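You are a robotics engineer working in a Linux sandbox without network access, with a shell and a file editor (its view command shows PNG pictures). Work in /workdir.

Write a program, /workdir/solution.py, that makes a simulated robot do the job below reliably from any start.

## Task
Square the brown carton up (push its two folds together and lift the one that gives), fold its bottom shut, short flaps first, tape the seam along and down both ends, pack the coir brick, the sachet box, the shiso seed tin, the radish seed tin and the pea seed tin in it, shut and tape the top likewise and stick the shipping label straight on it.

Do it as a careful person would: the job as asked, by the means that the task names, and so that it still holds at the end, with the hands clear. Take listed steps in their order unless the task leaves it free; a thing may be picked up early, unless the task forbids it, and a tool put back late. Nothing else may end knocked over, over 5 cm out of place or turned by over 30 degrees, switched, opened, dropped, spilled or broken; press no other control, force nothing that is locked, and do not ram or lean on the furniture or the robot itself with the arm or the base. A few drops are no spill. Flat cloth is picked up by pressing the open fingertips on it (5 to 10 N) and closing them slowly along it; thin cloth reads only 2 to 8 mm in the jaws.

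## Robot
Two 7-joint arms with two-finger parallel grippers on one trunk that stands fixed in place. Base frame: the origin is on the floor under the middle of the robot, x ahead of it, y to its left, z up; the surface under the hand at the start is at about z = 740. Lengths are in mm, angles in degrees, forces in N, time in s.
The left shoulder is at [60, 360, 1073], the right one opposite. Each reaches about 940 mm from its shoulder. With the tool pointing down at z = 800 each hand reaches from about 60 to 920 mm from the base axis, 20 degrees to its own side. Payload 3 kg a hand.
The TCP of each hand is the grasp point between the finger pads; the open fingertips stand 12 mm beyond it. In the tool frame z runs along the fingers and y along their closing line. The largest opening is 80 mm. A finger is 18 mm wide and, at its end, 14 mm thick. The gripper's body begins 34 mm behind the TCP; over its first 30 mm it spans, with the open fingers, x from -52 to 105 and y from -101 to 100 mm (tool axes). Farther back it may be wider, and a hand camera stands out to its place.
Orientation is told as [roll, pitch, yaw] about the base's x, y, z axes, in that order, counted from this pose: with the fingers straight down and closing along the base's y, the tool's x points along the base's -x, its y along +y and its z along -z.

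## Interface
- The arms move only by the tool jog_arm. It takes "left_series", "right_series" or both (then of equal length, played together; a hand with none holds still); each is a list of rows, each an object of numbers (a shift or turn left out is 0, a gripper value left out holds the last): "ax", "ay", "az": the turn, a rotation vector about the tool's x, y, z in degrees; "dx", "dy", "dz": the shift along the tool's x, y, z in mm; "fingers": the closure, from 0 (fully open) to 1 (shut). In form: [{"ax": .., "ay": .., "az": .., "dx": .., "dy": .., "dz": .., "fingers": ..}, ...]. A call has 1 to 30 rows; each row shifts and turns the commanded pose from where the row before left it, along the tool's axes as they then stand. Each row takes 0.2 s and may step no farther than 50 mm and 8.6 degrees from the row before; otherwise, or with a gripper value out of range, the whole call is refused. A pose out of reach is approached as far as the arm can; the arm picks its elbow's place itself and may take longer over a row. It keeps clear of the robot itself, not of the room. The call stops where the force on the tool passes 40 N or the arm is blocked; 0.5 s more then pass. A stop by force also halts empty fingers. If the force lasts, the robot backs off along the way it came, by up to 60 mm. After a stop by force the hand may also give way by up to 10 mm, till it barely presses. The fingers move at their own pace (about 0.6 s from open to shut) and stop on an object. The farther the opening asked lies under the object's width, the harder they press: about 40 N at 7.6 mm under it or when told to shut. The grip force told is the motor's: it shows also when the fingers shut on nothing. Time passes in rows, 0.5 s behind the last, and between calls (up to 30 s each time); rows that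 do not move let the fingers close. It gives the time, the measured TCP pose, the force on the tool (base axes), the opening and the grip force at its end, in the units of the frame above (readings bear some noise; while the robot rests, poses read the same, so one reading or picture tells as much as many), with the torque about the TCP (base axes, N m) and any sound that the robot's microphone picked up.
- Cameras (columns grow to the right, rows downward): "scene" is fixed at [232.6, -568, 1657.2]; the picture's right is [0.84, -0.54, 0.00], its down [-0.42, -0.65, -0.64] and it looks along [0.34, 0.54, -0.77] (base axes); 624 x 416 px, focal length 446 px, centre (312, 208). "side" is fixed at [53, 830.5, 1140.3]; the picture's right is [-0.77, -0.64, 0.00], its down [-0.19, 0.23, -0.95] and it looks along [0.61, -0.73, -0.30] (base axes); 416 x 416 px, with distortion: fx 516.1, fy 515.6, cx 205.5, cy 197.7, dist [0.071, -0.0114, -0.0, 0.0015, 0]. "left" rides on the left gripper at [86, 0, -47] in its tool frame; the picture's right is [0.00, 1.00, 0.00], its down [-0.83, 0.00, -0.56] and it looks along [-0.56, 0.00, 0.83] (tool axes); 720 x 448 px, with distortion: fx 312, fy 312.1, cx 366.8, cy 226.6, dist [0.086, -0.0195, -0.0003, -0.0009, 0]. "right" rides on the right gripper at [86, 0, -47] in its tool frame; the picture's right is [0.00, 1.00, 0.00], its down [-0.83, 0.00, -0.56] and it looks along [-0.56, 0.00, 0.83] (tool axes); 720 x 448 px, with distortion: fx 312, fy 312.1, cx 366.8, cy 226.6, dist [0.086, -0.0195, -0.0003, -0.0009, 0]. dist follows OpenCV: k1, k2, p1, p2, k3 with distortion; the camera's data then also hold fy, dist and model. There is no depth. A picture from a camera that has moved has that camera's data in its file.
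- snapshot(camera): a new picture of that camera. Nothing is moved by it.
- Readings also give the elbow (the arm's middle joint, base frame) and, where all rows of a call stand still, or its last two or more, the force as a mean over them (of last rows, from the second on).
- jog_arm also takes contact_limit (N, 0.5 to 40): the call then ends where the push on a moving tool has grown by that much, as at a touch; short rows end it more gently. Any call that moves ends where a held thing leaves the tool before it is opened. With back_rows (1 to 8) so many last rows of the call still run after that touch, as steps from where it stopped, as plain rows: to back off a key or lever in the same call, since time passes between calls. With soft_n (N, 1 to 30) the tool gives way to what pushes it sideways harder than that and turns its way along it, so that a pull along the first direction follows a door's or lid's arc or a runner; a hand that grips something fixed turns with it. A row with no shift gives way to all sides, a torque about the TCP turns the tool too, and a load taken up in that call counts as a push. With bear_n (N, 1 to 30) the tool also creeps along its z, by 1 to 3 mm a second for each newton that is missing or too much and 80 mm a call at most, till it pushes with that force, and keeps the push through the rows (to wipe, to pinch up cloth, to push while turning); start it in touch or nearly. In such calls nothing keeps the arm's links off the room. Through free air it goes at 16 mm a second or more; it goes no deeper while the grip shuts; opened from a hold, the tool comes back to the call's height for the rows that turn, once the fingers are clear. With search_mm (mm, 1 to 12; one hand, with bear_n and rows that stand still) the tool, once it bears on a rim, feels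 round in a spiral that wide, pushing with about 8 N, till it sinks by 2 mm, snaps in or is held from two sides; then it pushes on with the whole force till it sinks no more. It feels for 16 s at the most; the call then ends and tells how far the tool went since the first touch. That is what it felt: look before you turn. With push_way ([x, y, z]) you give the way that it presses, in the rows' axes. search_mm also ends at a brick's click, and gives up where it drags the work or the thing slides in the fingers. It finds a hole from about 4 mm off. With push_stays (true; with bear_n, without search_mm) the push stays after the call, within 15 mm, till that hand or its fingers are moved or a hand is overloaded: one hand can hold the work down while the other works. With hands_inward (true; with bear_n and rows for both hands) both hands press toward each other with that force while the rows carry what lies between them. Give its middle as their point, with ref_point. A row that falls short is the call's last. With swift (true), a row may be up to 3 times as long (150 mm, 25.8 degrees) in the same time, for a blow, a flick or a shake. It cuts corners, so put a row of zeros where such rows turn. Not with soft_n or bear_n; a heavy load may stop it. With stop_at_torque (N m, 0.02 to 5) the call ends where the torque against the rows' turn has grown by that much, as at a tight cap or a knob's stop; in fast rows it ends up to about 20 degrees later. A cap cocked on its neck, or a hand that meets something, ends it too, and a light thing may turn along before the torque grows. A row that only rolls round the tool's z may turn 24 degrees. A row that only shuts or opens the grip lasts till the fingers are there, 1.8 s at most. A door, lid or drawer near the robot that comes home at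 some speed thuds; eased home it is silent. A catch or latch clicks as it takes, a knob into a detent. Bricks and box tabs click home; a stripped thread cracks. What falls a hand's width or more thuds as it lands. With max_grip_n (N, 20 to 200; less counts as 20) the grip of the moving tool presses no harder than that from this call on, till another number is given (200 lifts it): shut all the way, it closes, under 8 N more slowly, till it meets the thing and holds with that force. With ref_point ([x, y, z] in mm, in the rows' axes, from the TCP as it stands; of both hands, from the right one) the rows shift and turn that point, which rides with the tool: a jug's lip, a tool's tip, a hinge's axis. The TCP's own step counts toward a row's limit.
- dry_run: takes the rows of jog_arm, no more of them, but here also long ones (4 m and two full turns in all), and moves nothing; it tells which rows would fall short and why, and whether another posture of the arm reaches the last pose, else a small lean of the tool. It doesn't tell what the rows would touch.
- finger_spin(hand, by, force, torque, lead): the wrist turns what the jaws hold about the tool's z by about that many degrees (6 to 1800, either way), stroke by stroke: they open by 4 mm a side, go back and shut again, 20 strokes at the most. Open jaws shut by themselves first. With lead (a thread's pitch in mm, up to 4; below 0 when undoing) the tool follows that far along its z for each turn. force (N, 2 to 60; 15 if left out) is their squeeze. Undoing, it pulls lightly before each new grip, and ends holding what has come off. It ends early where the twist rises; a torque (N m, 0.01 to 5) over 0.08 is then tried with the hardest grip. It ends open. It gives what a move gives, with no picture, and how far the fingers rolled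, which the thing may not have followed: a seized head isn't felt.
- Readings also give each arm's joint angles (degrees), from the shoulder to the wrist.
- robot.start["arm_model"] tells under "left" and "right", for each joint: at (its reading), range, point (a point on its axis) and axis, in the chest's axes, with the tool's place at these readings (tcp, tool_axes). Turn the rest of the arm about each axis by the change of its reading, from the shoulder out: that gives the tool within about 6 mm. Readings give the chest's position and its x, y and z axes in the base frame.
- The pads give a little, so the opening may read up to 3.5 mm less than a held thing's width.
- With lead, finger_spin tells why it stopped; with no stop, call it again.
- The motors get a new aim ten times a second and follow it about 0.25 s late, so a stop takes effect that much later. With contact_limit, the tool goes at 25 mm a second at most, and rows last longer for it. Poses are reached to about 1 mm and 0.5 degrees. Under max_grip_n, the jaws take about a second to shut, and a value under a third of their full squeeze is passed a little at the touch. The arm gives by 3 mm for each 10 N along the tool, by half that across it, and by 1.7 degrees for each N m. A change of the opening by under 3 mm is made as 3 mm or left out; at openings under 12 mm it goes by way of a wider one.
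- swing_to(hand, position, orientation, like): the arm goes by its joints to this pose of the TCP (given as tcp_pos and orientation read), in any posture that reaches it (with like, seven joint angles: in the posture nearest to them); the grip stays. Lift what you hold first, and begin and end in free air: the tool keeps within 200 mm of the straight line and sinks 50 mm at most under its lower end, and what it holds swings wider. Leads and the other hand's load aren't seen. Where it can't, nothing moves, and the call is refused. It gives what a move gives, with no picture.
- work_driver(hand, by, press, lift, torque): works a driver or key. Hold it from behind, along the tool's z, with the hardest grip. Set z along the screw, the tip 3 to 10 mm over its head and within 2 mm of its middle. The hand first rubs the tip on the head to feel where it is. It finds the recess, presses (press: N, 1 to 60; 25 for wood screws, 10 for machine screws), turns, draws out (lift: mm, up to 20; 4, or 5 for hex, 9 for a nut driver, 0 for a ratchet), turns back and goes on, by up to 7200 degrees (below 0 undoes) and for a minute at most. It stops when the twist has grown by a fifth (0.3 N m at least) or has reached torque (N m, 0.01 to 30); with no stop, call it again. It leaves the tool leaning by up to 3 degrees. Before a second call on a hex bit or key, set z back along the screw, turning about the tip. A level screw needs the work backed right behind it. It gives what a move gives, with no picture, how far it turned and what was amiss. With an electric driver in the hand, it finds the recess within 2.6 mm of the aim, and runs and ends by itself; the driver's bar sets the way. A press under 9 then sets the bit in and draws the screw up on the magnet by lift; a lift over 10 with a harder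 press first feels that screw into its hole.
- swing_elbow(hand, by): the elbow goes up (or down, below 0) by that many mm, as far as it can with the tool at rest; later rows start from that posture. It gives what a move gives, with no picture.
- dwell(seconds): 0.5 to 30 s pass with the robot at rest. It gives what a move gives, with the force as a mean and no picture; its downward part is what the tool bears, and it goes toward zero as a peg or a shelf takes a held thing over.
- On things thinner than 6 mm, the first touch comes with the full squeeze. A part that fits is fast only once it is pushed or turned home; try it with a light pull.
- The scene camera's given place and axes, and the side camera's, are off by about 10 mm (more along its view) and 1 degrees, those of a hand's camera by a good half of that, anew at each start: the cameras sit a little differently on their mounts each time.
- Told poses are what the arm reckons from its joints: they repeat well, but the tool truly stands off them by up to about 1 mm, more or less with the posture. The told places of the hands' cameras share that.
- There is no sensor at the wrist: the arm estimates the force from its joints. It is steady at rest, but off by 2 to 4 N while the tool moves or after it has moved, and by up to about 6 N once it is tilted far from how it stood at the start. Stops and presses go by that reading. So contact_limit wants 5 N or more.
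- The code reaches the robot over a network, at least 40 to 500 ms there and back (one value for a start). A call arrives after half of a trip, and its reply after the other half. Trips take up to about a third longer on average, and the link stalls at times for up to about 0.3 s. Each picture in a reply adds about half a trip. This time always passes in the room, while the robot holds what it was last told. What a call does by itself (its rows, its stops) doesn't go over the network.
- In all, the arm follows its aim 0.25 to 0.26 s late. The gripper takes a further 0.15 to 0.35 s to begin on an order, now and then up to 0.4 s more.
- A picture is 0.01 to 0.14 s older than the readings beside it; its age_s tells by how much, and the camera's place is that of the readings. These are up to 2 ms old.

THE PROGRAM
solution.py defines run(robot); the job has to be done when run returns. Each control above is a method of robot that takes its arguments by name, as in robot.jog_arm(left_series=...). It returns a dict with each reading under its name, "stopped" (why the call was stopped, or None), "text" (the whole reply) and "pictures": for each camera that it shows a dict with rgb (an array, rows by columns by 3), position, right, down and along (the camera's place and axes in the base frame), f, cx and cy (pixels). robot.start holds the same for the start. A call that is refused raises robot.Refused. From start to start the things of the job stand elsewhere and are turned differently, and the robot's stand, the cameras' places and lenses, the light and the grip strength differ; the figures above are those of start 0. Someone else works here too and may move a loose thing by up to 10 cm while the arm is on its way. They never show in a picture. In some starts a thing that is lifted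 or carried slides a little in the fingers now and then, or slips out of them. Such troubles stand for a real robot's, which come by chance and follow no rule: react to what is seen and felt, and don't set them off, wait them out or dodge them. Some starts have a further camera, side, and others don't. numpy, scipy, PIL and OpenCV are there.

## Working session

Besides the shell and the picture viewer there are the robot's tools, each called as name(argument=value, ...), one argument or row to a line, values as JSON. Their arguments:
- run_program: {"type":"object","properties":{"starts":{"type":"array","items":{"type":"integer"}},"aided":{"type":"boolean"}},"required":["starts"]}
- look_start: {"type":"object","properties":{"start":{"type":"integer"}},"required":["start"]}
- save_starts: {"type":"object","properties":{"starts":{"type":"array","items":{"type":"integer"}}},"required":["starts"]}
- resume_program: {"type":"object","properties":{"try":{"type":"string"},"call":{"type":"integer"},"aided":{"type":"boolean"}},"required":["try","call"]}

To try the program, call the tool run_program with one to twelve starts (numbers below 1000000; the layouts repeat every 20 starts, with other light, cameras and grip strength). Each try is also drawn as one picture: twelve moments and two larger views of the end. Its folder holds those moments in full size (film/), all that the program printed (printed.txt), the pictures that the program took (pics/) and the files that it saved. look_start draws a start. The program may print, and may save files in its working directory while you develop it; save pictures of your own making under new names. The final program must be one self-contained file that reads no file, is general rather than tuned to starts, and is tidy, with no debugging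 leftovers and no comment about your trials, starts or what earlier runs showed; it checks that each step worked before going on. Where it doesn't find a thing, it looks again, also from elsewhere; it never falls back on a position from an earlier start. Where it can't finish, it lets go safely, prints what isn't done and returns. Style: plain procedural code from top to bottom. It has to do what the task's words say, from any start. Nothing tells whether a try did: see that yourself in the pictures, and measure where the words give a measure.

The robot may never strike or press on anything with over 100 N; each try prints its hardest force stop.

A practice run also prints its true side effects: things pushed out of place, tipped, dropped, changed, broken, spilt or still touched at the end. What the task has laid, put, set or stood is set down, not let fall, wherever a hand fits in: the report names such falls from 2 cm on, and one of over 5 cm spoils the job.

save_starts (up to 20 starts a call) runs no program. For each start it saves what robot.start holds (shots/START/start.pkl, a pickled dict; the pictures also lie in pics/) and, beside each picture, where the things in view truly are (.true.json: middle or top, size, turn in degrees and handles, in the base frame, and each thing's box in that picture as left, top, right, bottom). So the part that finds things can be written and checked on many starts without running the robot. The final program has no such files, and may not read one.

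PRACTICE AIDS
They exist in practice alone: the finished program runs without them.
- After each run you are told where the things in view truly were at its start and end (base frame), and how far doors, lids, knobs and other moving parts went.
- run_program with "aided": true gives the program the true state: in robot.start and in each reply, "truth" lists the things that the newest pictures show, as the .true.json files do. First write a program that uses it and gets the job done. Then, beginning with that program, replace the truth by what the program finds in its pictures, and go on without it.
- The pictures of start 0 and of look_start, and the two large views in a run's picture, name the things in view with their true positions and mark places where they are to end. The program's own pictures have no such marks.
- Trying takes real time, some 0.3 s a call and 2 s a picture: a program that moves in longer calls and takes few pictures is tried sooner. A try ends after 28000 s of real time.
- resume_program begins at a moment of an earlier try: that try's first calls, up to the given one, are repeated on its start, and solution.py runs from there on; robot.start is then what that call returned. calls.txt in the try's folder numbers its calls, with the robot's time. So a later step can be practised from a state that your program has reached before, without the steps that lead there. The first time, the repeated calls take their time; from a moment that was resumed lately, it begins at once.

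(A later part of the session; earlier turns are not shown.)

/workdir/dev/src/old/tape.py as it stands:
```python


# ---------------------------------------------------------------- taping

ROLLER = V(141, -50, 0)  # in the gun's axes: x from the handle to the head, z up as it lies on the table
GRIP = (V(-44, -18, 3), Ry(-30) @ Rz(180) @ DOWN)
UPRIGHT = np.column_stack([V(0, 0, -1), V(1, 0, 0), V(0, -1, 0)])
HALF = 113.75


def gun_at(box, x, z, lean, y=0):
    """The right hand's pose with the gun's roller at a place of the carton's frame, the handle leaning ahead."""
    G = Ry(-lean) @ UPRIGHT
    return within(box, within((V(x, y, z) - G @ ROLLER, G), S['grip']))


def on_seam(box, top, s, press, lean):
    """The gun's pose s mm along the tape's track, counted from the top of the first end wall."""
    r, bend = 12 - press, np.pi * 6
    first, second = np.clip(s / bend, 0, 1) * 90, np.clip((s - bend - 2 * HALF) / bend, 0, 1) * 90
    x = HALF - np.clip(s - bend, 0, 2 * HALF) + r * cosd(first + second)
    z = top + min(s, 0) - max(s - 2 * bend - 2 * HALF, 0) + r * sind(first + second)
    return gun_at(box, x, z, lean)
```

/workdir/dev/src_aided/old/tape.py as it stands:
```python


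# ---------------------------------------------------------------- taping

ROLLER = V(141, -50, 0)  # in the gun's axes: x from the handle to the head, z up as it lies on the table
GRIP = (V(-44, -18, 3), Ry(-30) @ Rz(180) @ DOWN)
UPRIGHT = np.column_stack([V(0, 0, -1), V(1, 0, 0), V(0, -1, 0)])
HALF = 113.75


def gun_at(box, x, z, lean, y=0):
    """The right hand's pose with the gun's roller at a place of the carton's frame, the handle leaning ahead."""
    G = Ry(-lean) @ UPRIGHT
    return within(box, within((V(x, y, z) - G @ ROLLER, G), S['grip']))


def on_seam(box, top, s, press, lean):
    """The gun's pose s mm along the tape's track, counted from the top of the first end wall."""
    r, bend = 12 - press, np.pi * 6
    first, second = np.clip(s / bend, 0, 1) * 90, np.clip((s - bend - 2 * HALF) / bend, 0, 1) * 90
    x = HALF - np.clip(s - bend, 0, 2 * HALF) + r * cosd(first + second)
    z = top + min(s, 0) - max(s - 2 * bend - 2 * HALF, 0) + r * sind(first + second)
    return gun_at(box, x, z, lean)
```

```bash
cd /workdir; ls; ls runs | tail -8; cat runs/126_start411/log.txt | tail -150
```

```text
__pycache__
dev
pics
runs
shots
solution.py
start0
122_start408
122_start411
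122_start414
122_start419
123_start411
124_start411
125_start411
126_start411
#278 DROP 3.0
#284 carton bottom up [553.7 -54.6 -50.3   0.9  89.9  90.   87.9  87.1] true [493.0, -103.0, 866.0] -51.0/90 baB=90 frB=90 leB=90 riB=90
#293 found tape gun q 1.01 [ 604.9 -324.    13.2] err [-1.1  0.   0.2]
#296 close look red q 0.62 [2.3 0.1 0.2]
#305 MOVED brown carton [493.0, -103.0, 866.0] -51.0 -> [483.0, -90.0, 866.0] -51.0 90
#308 let_go t=536
#318 carton bottom up [543.4 -41.6 -50.7   0.8  89.3  90.   87.7  87.1] true [483.0, -90.0, 866.0] -51.0/90 baB=90 frB=90 leB=90 riB=90
#318 look_for_gun t=548
#328 gun -1 [ 823.7 -434.3  -64.8] q 0.31 [0.21, 0.31] true {'centre': [735.0, -276.0, 789.0], 'yaw': 130.0, 'tilt': 90} rel [163.3  71.1 -64.8]
#328 slide_gun -1 t=562
 #334 MOVED shipping label [660.0, -506.0, 815.0] -94.0 -> [604.0, -500.0, 815.0] -63.0 0
 #334 MOVED label feeder [693.0, -508.0, 777.0] -94.0 -> [633.0, -486.0, 777.0] -63.0 0
 #335 MOVED brown carton [483.0, -90.0, 866.0] -51.0 -> [466.0, -61.0, 866.0] -44.0 90
 #335 MOVED shipping label [604.0, -500.0, 815.0] -63.0 -> [590.0, -501.0, 815.0] -51.0 0
 #335 MOVED label feeder [633.0, -486.0, 777.0] -63.0 -> [616.0, -480.0, 777.0] -51.0 0
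 #335 MOVED red tape gun [721.0, -212.0, 789.0] 126.0 -> [708.0, -171.0, 789.0] 121.0 90
 #335 ['stops so far: 1, the hardest at 40 N', 'stopped in row 20 (right hand): the force on the tool passed its limit at 40 N (the readings are from after the stop); the commanded pose is now the measured on']
 #335 TROUBLE stopped in row 20 (right hand): the force on the tool passed its limit at 40 N (the readings are from after the stop); the commanded pose is now the measured one [('slide_gun', 1280), ('go', 189), ('move', 182)] L [ 533.7  175.4 1075. ] [-0.4 -1.2  1.3] R [ 636.9 -310.2  752.4] [1.7 0.2 0.3]
#336 let_go t=596
 #337 ['stops so far: 1, the hardest at 40 N']
 #338 ['stops so far: 1, the hardest at 40 N']
#338 look_for_gun t=601
 #339 ['stops so far: 1, the hardest at 40 N']
 #340 ['stops so far: 1, the hardest at 40 N']
 #341 ['stops so far: 1, the hardest at 40 N']
 #342 ['stops so far: 1, the hardest at 40 N']
 #344 ['stops so far: 1, the hardest at 40 N']
 #346 ['stops so far: 1, the hardest at 40 N']
 #348 ['stops so far: 1, the hardest at 40 N']
 #349 TROUBLE the gun has fallen out of sight [('look_for_gun', 1243)] L [ 533.6  175.3 1075.4] [ 0.6 -0.6  0.2] R [ 709.2 -296.8  975.6] [ 1.2 -0.9 -0.7]
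#350 let_go t=615
 #351 ['stops so far: 1, the hardest at 40 N']
 #352 ['stops so far: 1, the hardest at 40 N']
#352 look_for_gun t=626
 #353 ['stops so far: 1, the hardest at 40 N']
 #354 ['stops so far: 1, the hardest at 40 N']
 #355 ['stops so far: 1, the hardest at 40 N']
 #356 ['stops so far: 1, the hardest at 40 N']
 #358 ['stops so far: 1, the hardest at 40 N']
 #360 ['stops so far: 1, the hardest at 40 N']
 #362 ['stops so far: 1, the hardest at 40 N']
 #363 TROUBLE the gun has fallen out of sight [('look_for_gun', 1243)] L [ 533.7  175.4 1075.3] [-1.4  0.   0.3] R [ 709.2 -296.8  975.6] [ 1.5 -0.2 -2.4]
#364 let_go t=640
 #365 ['stops so far: 1, the hardest at 40 N']
 #366 ['stops so far: 1, the hardest at 40 N']
#366 look_for_gun t=651
 #367 ['stops so far: 1, the hardest at 40 N']
 #368 ['stops so far: 1, the hardest at 40 N']
 #369 ['stops so far: 1, the hardest at 40 N']
 #370 ['stops so far: 1, the hardest at 40 N']
 #372 ['stops so far: 1, the hardest at 40 N']
 #374 ['stops so far: 1, the hardest at 40 N']
 #376 ['stops so far: 1, the hardest at 40 N']
 #377 TROUBLE the gun has fallen out of sight [('look_for_gun', 1243)] L [ 533.7  175.5 1075.3] [ 0.5  0.1 -0.4] R [ 709.2 -296.8  975.6] [ 1.8 -1.8 -1.3]
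#378 let_go t=667
 #379 ['stops so far: 1, the hardest at 40 N']
 #380 ['stops so far: 1, the hardest at 40 N']
#380 look_for_gun t=677
 #381 ['stops so far: 1, the hardest at 40 N']
 #382 ['stops so far: 1, the hardest at 40 N']
 #383 ['stops so far: 1, the hardest at 40 N']
 #384 ['stops so far: 1, the hardest at 40 N']
 #386 ['stops so far: 1, the hardest at 40 N']
 #388 ['stops so far: 1, the hardest at 40 N']
 #390 ['stops so far: 1, the hardest at 40 N']
#391 gun -1 [ 748.8 -132.3  104.4] q 0.31 [0.23, 0.31] true {'centre': [708.0, -171.0, 789.0], 'yaw': 121.0, 'tilt': 90} rel [ 88.4 373.  104.4]
#391 slide_gun -1 t=692
 #392 ['stops so far: 1, the hardest at 40 N']
 #393 ['stops so far: 1, the hardest at 40 N']
 #394 ['stops so far: 1, the hardest at 40 N']
 #395 ['stops so far: 1, the hardest at 40 N']
 #396 ['stops so far: 1, the hardest at 40 N']
 #397 ['stops so far: 1, the hardest at 40 N']
 #398 ['stops so far: 1, the hardest at 40 N']
 #399 ['stops so far: 1, the hardest at 40 N']
#399 look_for_gun t=726
 #400 ['stops so far: 1, the hardest at 40 N']
 #401 ['stops so far: 1, the hardest at 40 N']
 #402 ['stops so far: 1, the hardest at 40 N']
 #403 ['stops so far: 1, the hardest at 40 N']
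 #405 ['stops so far: 1, the hardest at 40 N']
 #407 ['stops so far: 1, the hardest at 40 N']
 #409 ['stops so far: 1, the hardest at 40 N']
 #410 TROUBLE the gun has fallen out of sight [('look_for_gun', 1243)] L [ 533.8  175.3 1075.2] [ 0.1 -1.5  1.4] R [ 709.2 -296.8  975.6] [ 0.  -1.5 -1.5]
#411 let_go t=742
 #412 ['stops so far: 1, the hardest at 40 N']
 #413 ['stops so far: 1, the hardest at 40 N']
#413 look_for_gun t=752
 #414 ['stops so far: 1, the hardest at 40 N']
 #415 ['stops so far: 1, the hardest at 40 N']
 #416 ['stops so far: 1, the hardest at 40 N']
 #417 ['stops so far: 1, the hardest at 40 N']
 #419 ['stops so far: 1, the hardest at 40 N']
 #421 ['stops so far: 1, the hardest at 40 N']
 #423 ['stops so far: 1, the hardest at 40 N']
 #424 TROUBLE the gun has fallen out of sight [('look_for_gun', 1243)] L [ 533.6  175.2 1075.4] [ 0.7 -1.2  0.6] R [ 709.2 -296.8  975.6] [ 1.6  0.3 -0.3]
#425 let_go t=767
 #426 ['stops so far: 1, the hardest at 40 N']
 #427 ['stops so far: 1, the hardest at 40 N']
#427 look_for_gun t=778
 #428 ['stops so far: 1, the hardest at 40 N']
 #429 ['stops so far: 1, the hardest at 40 N']
 #430 ['stops so far: 1, the hardest at 40 N']
 #431 ['stops so far: 1, the hardest at 40 N']
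 #433 ['stops so far: 1, the hardest at 40 N']
 #435 ['stops so far: 1, the hardest at 40 N']
 #437 ['stops so far: 1, the hardest at 40 N']
 #438 TROUBLE the gun has fallen out of sight [('look_for_gun', 1243)] L [ 533.7  175.3 1075.4] [ 0.4 -1.6  0.3] R [ 709.2 -296.8  975.6] [-0.1  1.1 -1. ]
#439 let_go t=792
 #440 ['stops so far: 1, the hardest at 40 N']
 #441 ['stops so far: 1, the hardest at 40 N']
#441 look_for_gun t=803
 #442 ['stops so far: 1, the hardest at 40 N']
 #443 ['stops so far: 1, the hardest at 40 N']
 #444 ['stops so far: 1, the hardest at 40 N']
 #445 ['stops so far: 1, the hardest at 40 N']
 #447 ['stops so far: 1, the hardest at 40 N']
 #449 ['stops so far: 1, the hardest at 40 N']
 #451 ['stops so far: 1, the hardest at 40 N']
 #452 TROUBLE the gun has fallen out of sight [('look_for_gun', 1243)] L [ 533.6  175.2 1075.3] [-0.2 -1.1  0.6] R [ 709.2 -296.8  975.6] [-0.1 -0.6  0. ]
#453 let_go t=818
 #454 ['stops so far: 1, the hardest at 40 N']
 #455 ['stops so far: 1, the hardest at 40 N']
#455 CRASH   File "solution.py", line 1890, in trial
    return_gun()
    ~~~~~~~~~~^^
  File "solution.py", line 1324, in return_gun
    achieve(lambda: 'tape gun' not in S['astray'], recover_gun, 9)
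    ~~~~~~~^^^^^^^^^^^^^^^^^^^^^^^^^^^^^^^^^^^^^^^^^^^^^^^^^^^^^^^
  File "solution.py", line 898, in achieve
    raise Failure(trouble)
<run_path>.Failure: the gun has fallen out of sight

#455 END t=828 cpu 84
```

```bash
cd /workdir/dev; wc -l src/*.py; cat src/tape.py
```

```text
  177 src/arm.py
  125 src/carry.py
  202 src/core.py
  108 src/dbg.py
  169 src/find.py
  135 src/fit.py
   87 src/flaps.py
   88 src/hold.py
   44 src/job.py
   94 src/label.py
  212 src/pack.py
   46 src/see.py
   81 src/shapes.py
   77 src/square.py
   23 src/t1.py
  223 src/tape.py
 1891 total


# ---------------------------------------------------------------- taping

# The gun's axes: x from the handle to the head, z up as it lies on the table.
ROLL, ROLLER = V(36, 9.5, 0), V(141, -50, 0)
TAIL = (V(-128, -18, 2), Ry(20) @ DOWN)
GRIP = (V(-44, -18, 3), Ry(-30) @ Rz(180) @ DOWN)
GUN_CORE = np.vstack([np.linspace(V(-142, -18, 0), V(-20, -18, 0), 6), disc(*ROLL, 40)[::2], np.linspace(V(70, -25, 0), ROLLER, 4)]) + V(0, 0, GUN_MIDDLE)
ON_ITS_HEAD = np.column_stack([V(0, 0, -1), V(1, 0, 0), V(0, -1, 0)])


def on_gun(figures, grip):
    return within(lying_at(figures, GUN_MIDDLE), grip)


def gun_at(box, x, z, lean):
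    """The right hand's pose with the gun's roller over the carton's middle line and the handle leaning outward."""
    G = Ry(lean) @ ON_ITS_HEAD
    return within(box, within((V(x, 0, z) - G @ ROLLER, G), GRIP))


def clear_of_feeder(gun, margin):
    """The nearest place for the gun at which the hand that takes it keeps off the label and its feeder."""
    for step in range(13):
        moved = gun + V(-3 * step, 4 * step, np.clip(-gun[2], -2 * step, 2 * step))
        x, y = on_gun(moved, flat(V(-44, -120, 0), 0))[0][:2] - S['at']['label'][:2] + V(margin, -margin)
        if y > 68 or x < -62 or (y > 50 and x < -38):
            break
    return moved


def drag_gun(to):
    """Slides the gun over the table by the end of its handle."""
    last = on_gun(to, TAIL)
    way = approach('right', 'tape gun', 44, lambda gun: [raised(on_gun(gun, TAIL), up) for up in (250, 170, 0)] + [last, raised(last, 100)])
    reach_round('right', 'tape gun', way[2])
    set_opening(['right'], 0)
    go('right', last, mm=8, deg=3)
    set_opening(['right'], 44)
    go('right', raised(last, 50), raised(last, 170))
    find('right', 'tape gun', to, [snap('right')])


def gun_is_free():
    return np.array_equal(clear_of_feeder(S['at']['tape gun'], -1), S['at']['tape gun'])


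def look_for_gun():
    """Finds the gun after it has left the fingers. Gives 1 if it lies on its side plate, or -1 if that is on top."""
    guess, feeder = V(*S['at']['label'][:2], 0) + V(40, 170, 0), laid([block((-20, 92), (-60, 60), (FEEDER_TOP,))], *S['at']['label'])
    views = [past(carton_top() + feeder, view) for view in look_round({'right': guess}, VIEWPOINTS[:4], guess[0])['right']]
    looks = {1: dict(LOOKS['tape gun'], turn=180), -1: LOOKS['upturned gun']}
    quality, figures, side = max([(*locate(look, guess, views, 250), side) for side, look in looks.items()], key=lambda found: found[0])
    if quality < 0.3:
        raise Trouble('the gun has fallen out of sight')
    S['at']['tape gun'], S['upturned'] = V(*figures[:2], nearest(figures[2], 0, 360)), {'tape gun': looks[side]} if side < 0 else {}
    return side


def crowding(points):
    """How deep points reach, in all, into a margin round the carton, the feeder and the leaflet."""
    carton = outside(points, flat(S['centre'], S['heading']), HALF_LENGTH, HALF_WIDTH, S['top'] + 50)
    feeder = outside(points, within(lying_at(S['at']['label']), flat(V(36, 0, 0), 0)), 56, 60, FEEDER_TOP)
    leaflet = S['at']['label'][0] + 180 + 0.4 * (points[:, 2] - TABLE) - points[:, 0]
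    return np.maximum(24 - np.minimum.reduce([carton, feeder, leaflet]), 0).sum()


def gun_berth(side, heading):
    """The gun's figures as it lies in the open between the carton and the feeder, its head away from the robot or toward it."""
    if heading % 360:
        return V(*S['at']['label'][:2], heading) + V(-45, 185 - 18 * side, 0)
    return clear_of_feeder(S['gun home'], 3) + V(0, 0, heading)


def slide_gun(side):
    """Slides the gun to a berth under the fingertips, by the way that is least crowded."""
    def press(figures, end):
        return within(lying_at(figures), (V(36, 0, 806), Rz(-90 - end[2]) @ DOWN))

    def cost(way):
        points = [np.vstack([*laid([GUN_CORE * V(1, side, 1)], *at), within(press(at, way[-1]), flat(V(100, 0, -45), 0))[0]])
                  for a, b in zip(way, way[1:]) for at in np.linspace(a, b, 8)]
        return crowding(np.vstack(points)) + 0.3 * abs(np.diff(way, axis=0)).sum()

    gun, detours = S['at']['tape gun'], np.random.default_rng(0).normal(0, (45, 35, 20), (120, 3))
    ends = [gun_berth(side, nearest(heading, gun[2], 360)) for heading in (0, 180)]
    _, halt, end = min([[gun, (gun + end) / 2 + detour, end] for end in ends for detour in detours], key=cost)
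    way = [press(at, end) for a, b in ((gun, halt), (halt, end)) for at in np.linspace(a, b, 6)]
    ready('right', [raised(way[0], 200), *way[::2], raised(way[-1], 200)])
    go('right', raised(way[0], 70), opening=70, mm=20)
    go('right', raised(way[0], 6), mm=4, contact_limit=10)
    go('right', *[raised(pose, S['right'][0][2] - pose[0][2]) for pose in way[:1] * 8 + way], mm=8, deg=3, bear_n=14)
    S['right'] = pose_of('right')
    go('right', raised(way[-1], 50), raised(way[-1], 200), mm=20)


def by_the_tail(gun, side, slope):
    """The right hand's pose on the end of the gun's handle, while that slopes up from the head on the table."""
    at = V(150, -18 * side, 0) + Ry(slope) @ V(-278, 0, 25 + 4 * side)
    return within(lying_at(gun, TABLE), (at, Ry(20 - 0.7 * slope) @ Rz(90 - 90 * side) @ DOWN))


def turn_gun(side):
    """Lets the gun swing down from a light grip on its handle's end, and lays it in its place on its side plate."""
    def way_for(gun):
        rise = [by_the_tail(gun, side, slope) for slope in range(0, 81, 10)]
        turns = [[rise[-1], (between(rise[-1], fall[0], 0.5)[0], Rz(heading) @ DOWN), fall[0]] for heading in (-90, 90)]
        turn = [] if side < 0 and abs(gun[2]) > 90 else max(turns, key=lambda way: postures('right', way, [S['left']] * 3)[1].min(1).max())[1:2]
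        return [raised(rise[0], 230), raised(rise[0], 150), *rise, *turn, *fall]

    home = gun_berth(1, 0)
    fall = [raised(by_the_tail(home, 1, 62), 45)] + [by_the_tail(home, 1, slope) for slope in np.linspace(62, 0, 8)]
    pick, *way = approach('right', 'tape gun', 44, way_for)[2:]
    reach_round('right', 'tape gun', pick)
    close_on('right', 'tape gun', pick, max_grip_n=20)
    for pose in way:
        go('right', pose, mm=12, deg=4, max_grip_n=20)
        S['way back']['right'].append(pose)
    release('right', 44)
    go('right', raised(way[-1], 50), raised(way[-1], 170), max_grip_n=200)


def recover_gun():
    side = look_for_gun()
    gun = S['at']['tape gun']
    if (abs(gun - gun_berth(side, nearest(0, gun[2], 180))) > V(30, 16, 15)).any():
        slide_gun(side)
    elif side < 0 or abs(gun[2]) > 90:
        turn_gun(side)
    else:
        S['astray'].remove('tape gun')


def return_gun():
    """Brings the gun back to its place, if it has been dropped or left elsewhere."""
    achieve(lambda: 'tape gun' not in S['astray'], recover_gun, 9)
    achieve(lambda: np.linalg.norm((S['at']['tape gun'] - S['gun home']) * V(1, 1, 1.3)) < 36, lambda: drag_gun(S['gun home']))


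def feel_for(pose_at, toward):
    """Closes the gap between the roller and the carton till the gun pushes on it, and by 3 mm more. Gives the gap reached."""
    for i, gap in enumerate(np.arange(9, -13, -1.5)):
        go('right', *[pose_at(gap)] * 4, mm=5)
        if i == 1:
            free = force('right')
        if i > 1 and (free - force('right')) @ toward > 2.5:
            go('right', pose_at(gap - 3), mm=2)
            settle()
            return gap - 3
    raise Trouble('the roller touched nothing')


def roll_tape(box):
    """Rolls tape on to the end wall, from below up to its edge, and on along the seam past its middle."""
    top, wall = S['top'], HALF_LENGTH + 12
    go('right', gun_at(box, 140, top - 30, 48), mm=10)
    x = wall + feel_for(lambda gap: gun_at(box, wall + gap, top - 30, 48), box[1] @ V(-1, 0, 0))
    go('right', gun_at(box, x, top - 56, 48), mm=5)
    go('right', gun_at(box, x, top - 2, 48), mm=5)
    go('right', gun_at(box, x + 13, top + 5, 48), gun_at(box, wall, top + 28, 34), gun_at(box, 105, top + 28, 20), mm=10, deg=4)
    z = top + 12 + feel_for(lambda gap: gun_at(box, 105, top + 12 + gap, 20), V(0, 0, -1))
    go('right', gun_at(box, 110, z, 20), gun_at(box, -10, z, 20), mm=6)
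    go('right', gun_at(box, -5, top + 40, 20), gun_at(box, 100, top + 60, 30), mm=15, deg=4)


def tape_half():
    """Holds the flaps shut with the left hand and tapes the half of the seam that lies to the right, and its end wall."""
    return_gun()
    achieve(gun_is_free, lambda: drag_gun(clear_of_feeder(S['at']['tape gun'], 3)))
    set_carton(WORKING)
    box, top = find_carton(), S['top']
    hold = within(box, place(Ry(-10) @ DOWN, V(9, 0, 12), V(-50, 0, top)))
    ready('left', [raised(hold, 120), raised(hold, -8)])
    make_sure_of_carton()
    go('left', raised(hold, 80), raised(hold, 20), opening=80, mm=8)
    go('left', raised(hold, -7.5), opening=64, mm=4)
    S['flaps'][LONG] = 90

    def way_for(gun):
        pick = on_gun(gun, GRIP)
        out = shifted(pick, V(max(455 - pick[0][0], 0), 0, 0))  # nearer than this, the arm cannot fold to pass its shoulder
        there = [pick, raised(out, 100), (V(box[0][0] + 50, gun[1] - 60, 1030), Rz(-90) @ GRIP[1]), gun_at(box, 170, top + 10, 48)]
        stroke = [gun_at(box, x, top + z, lean) for x, z, lean in ((130, -56, 48), (130, 0, 48), (105, 12, 20), (-10, 12, 20), (100, 60, 30))]
        return [raised(out, 250), raised(out, 110)] + there + stroke + there[::-1]

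    S['load']['right'] = [GRIP[1].T @ (at - GRIP[0]) for at in (V(36, 10, 0), V(115, -35, 0))]
    pick, *to_carton = approach('right', 'tape gun', 44, way_for)[2:6]
    if not gun_is_free():
        raise Trouble('the gun lies too near the feeder')
    take('right', 'tape gun', pick, 22)
    follow('right', to_carton)
    roll_tape(box)
    put_back('right')
    go('left', raised(hold, 30), mm=8)
    go('left', raised(hold, 120))


def taped_share(line, views):
    """The share of a line on the carton, given in its axes, that shows redder than the card to either side."""
    points = S['centre'] + (line[:, None] + np.outer((-44, -34, -17, -8, 44, 34, 17, 8), (0, 1, 0))) @ Rz(S['heading']).T
    colours = np.log(np.maximum([sample(cv2.GaussianBlur(view['rgb'], (0, 0), 0.8), project(view, points)) for view in views], 1))
    redness = (colours[..., 0] - colours[..., 1]).reshape(len(views), -1, 2, 2).mean(3)
    return ((redness[..., 1] - redness[..., 0]).max(0) > 0.04).mean()


def half_is_taped():
    return (flaps(LONG).min() > 60 and taped_share(block(range(0, 101, 10), (0,), (S['top'],)), S['views']) > 0.9
            and taped_share(block((HALF_LENGTH,), (0,), S['top'] - V(10, 20, 30, 40)), S['views'][1:]) > 0.7)


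def bare_half_is_next():
    find_carton()
    right, left = (taped_share(block(side * np.arange(30, 101, 10), (0,), (S['top'],)), S['views']) for side in (1, -1))
    return left > right


def tape_seam():
    achieve(half_is_taped, tape_half)
    return_gun()
    achieve(bare_half_is_next, turn_carton_round)
    achieve(half_is_taped, tape_half)
    return_gun()
```

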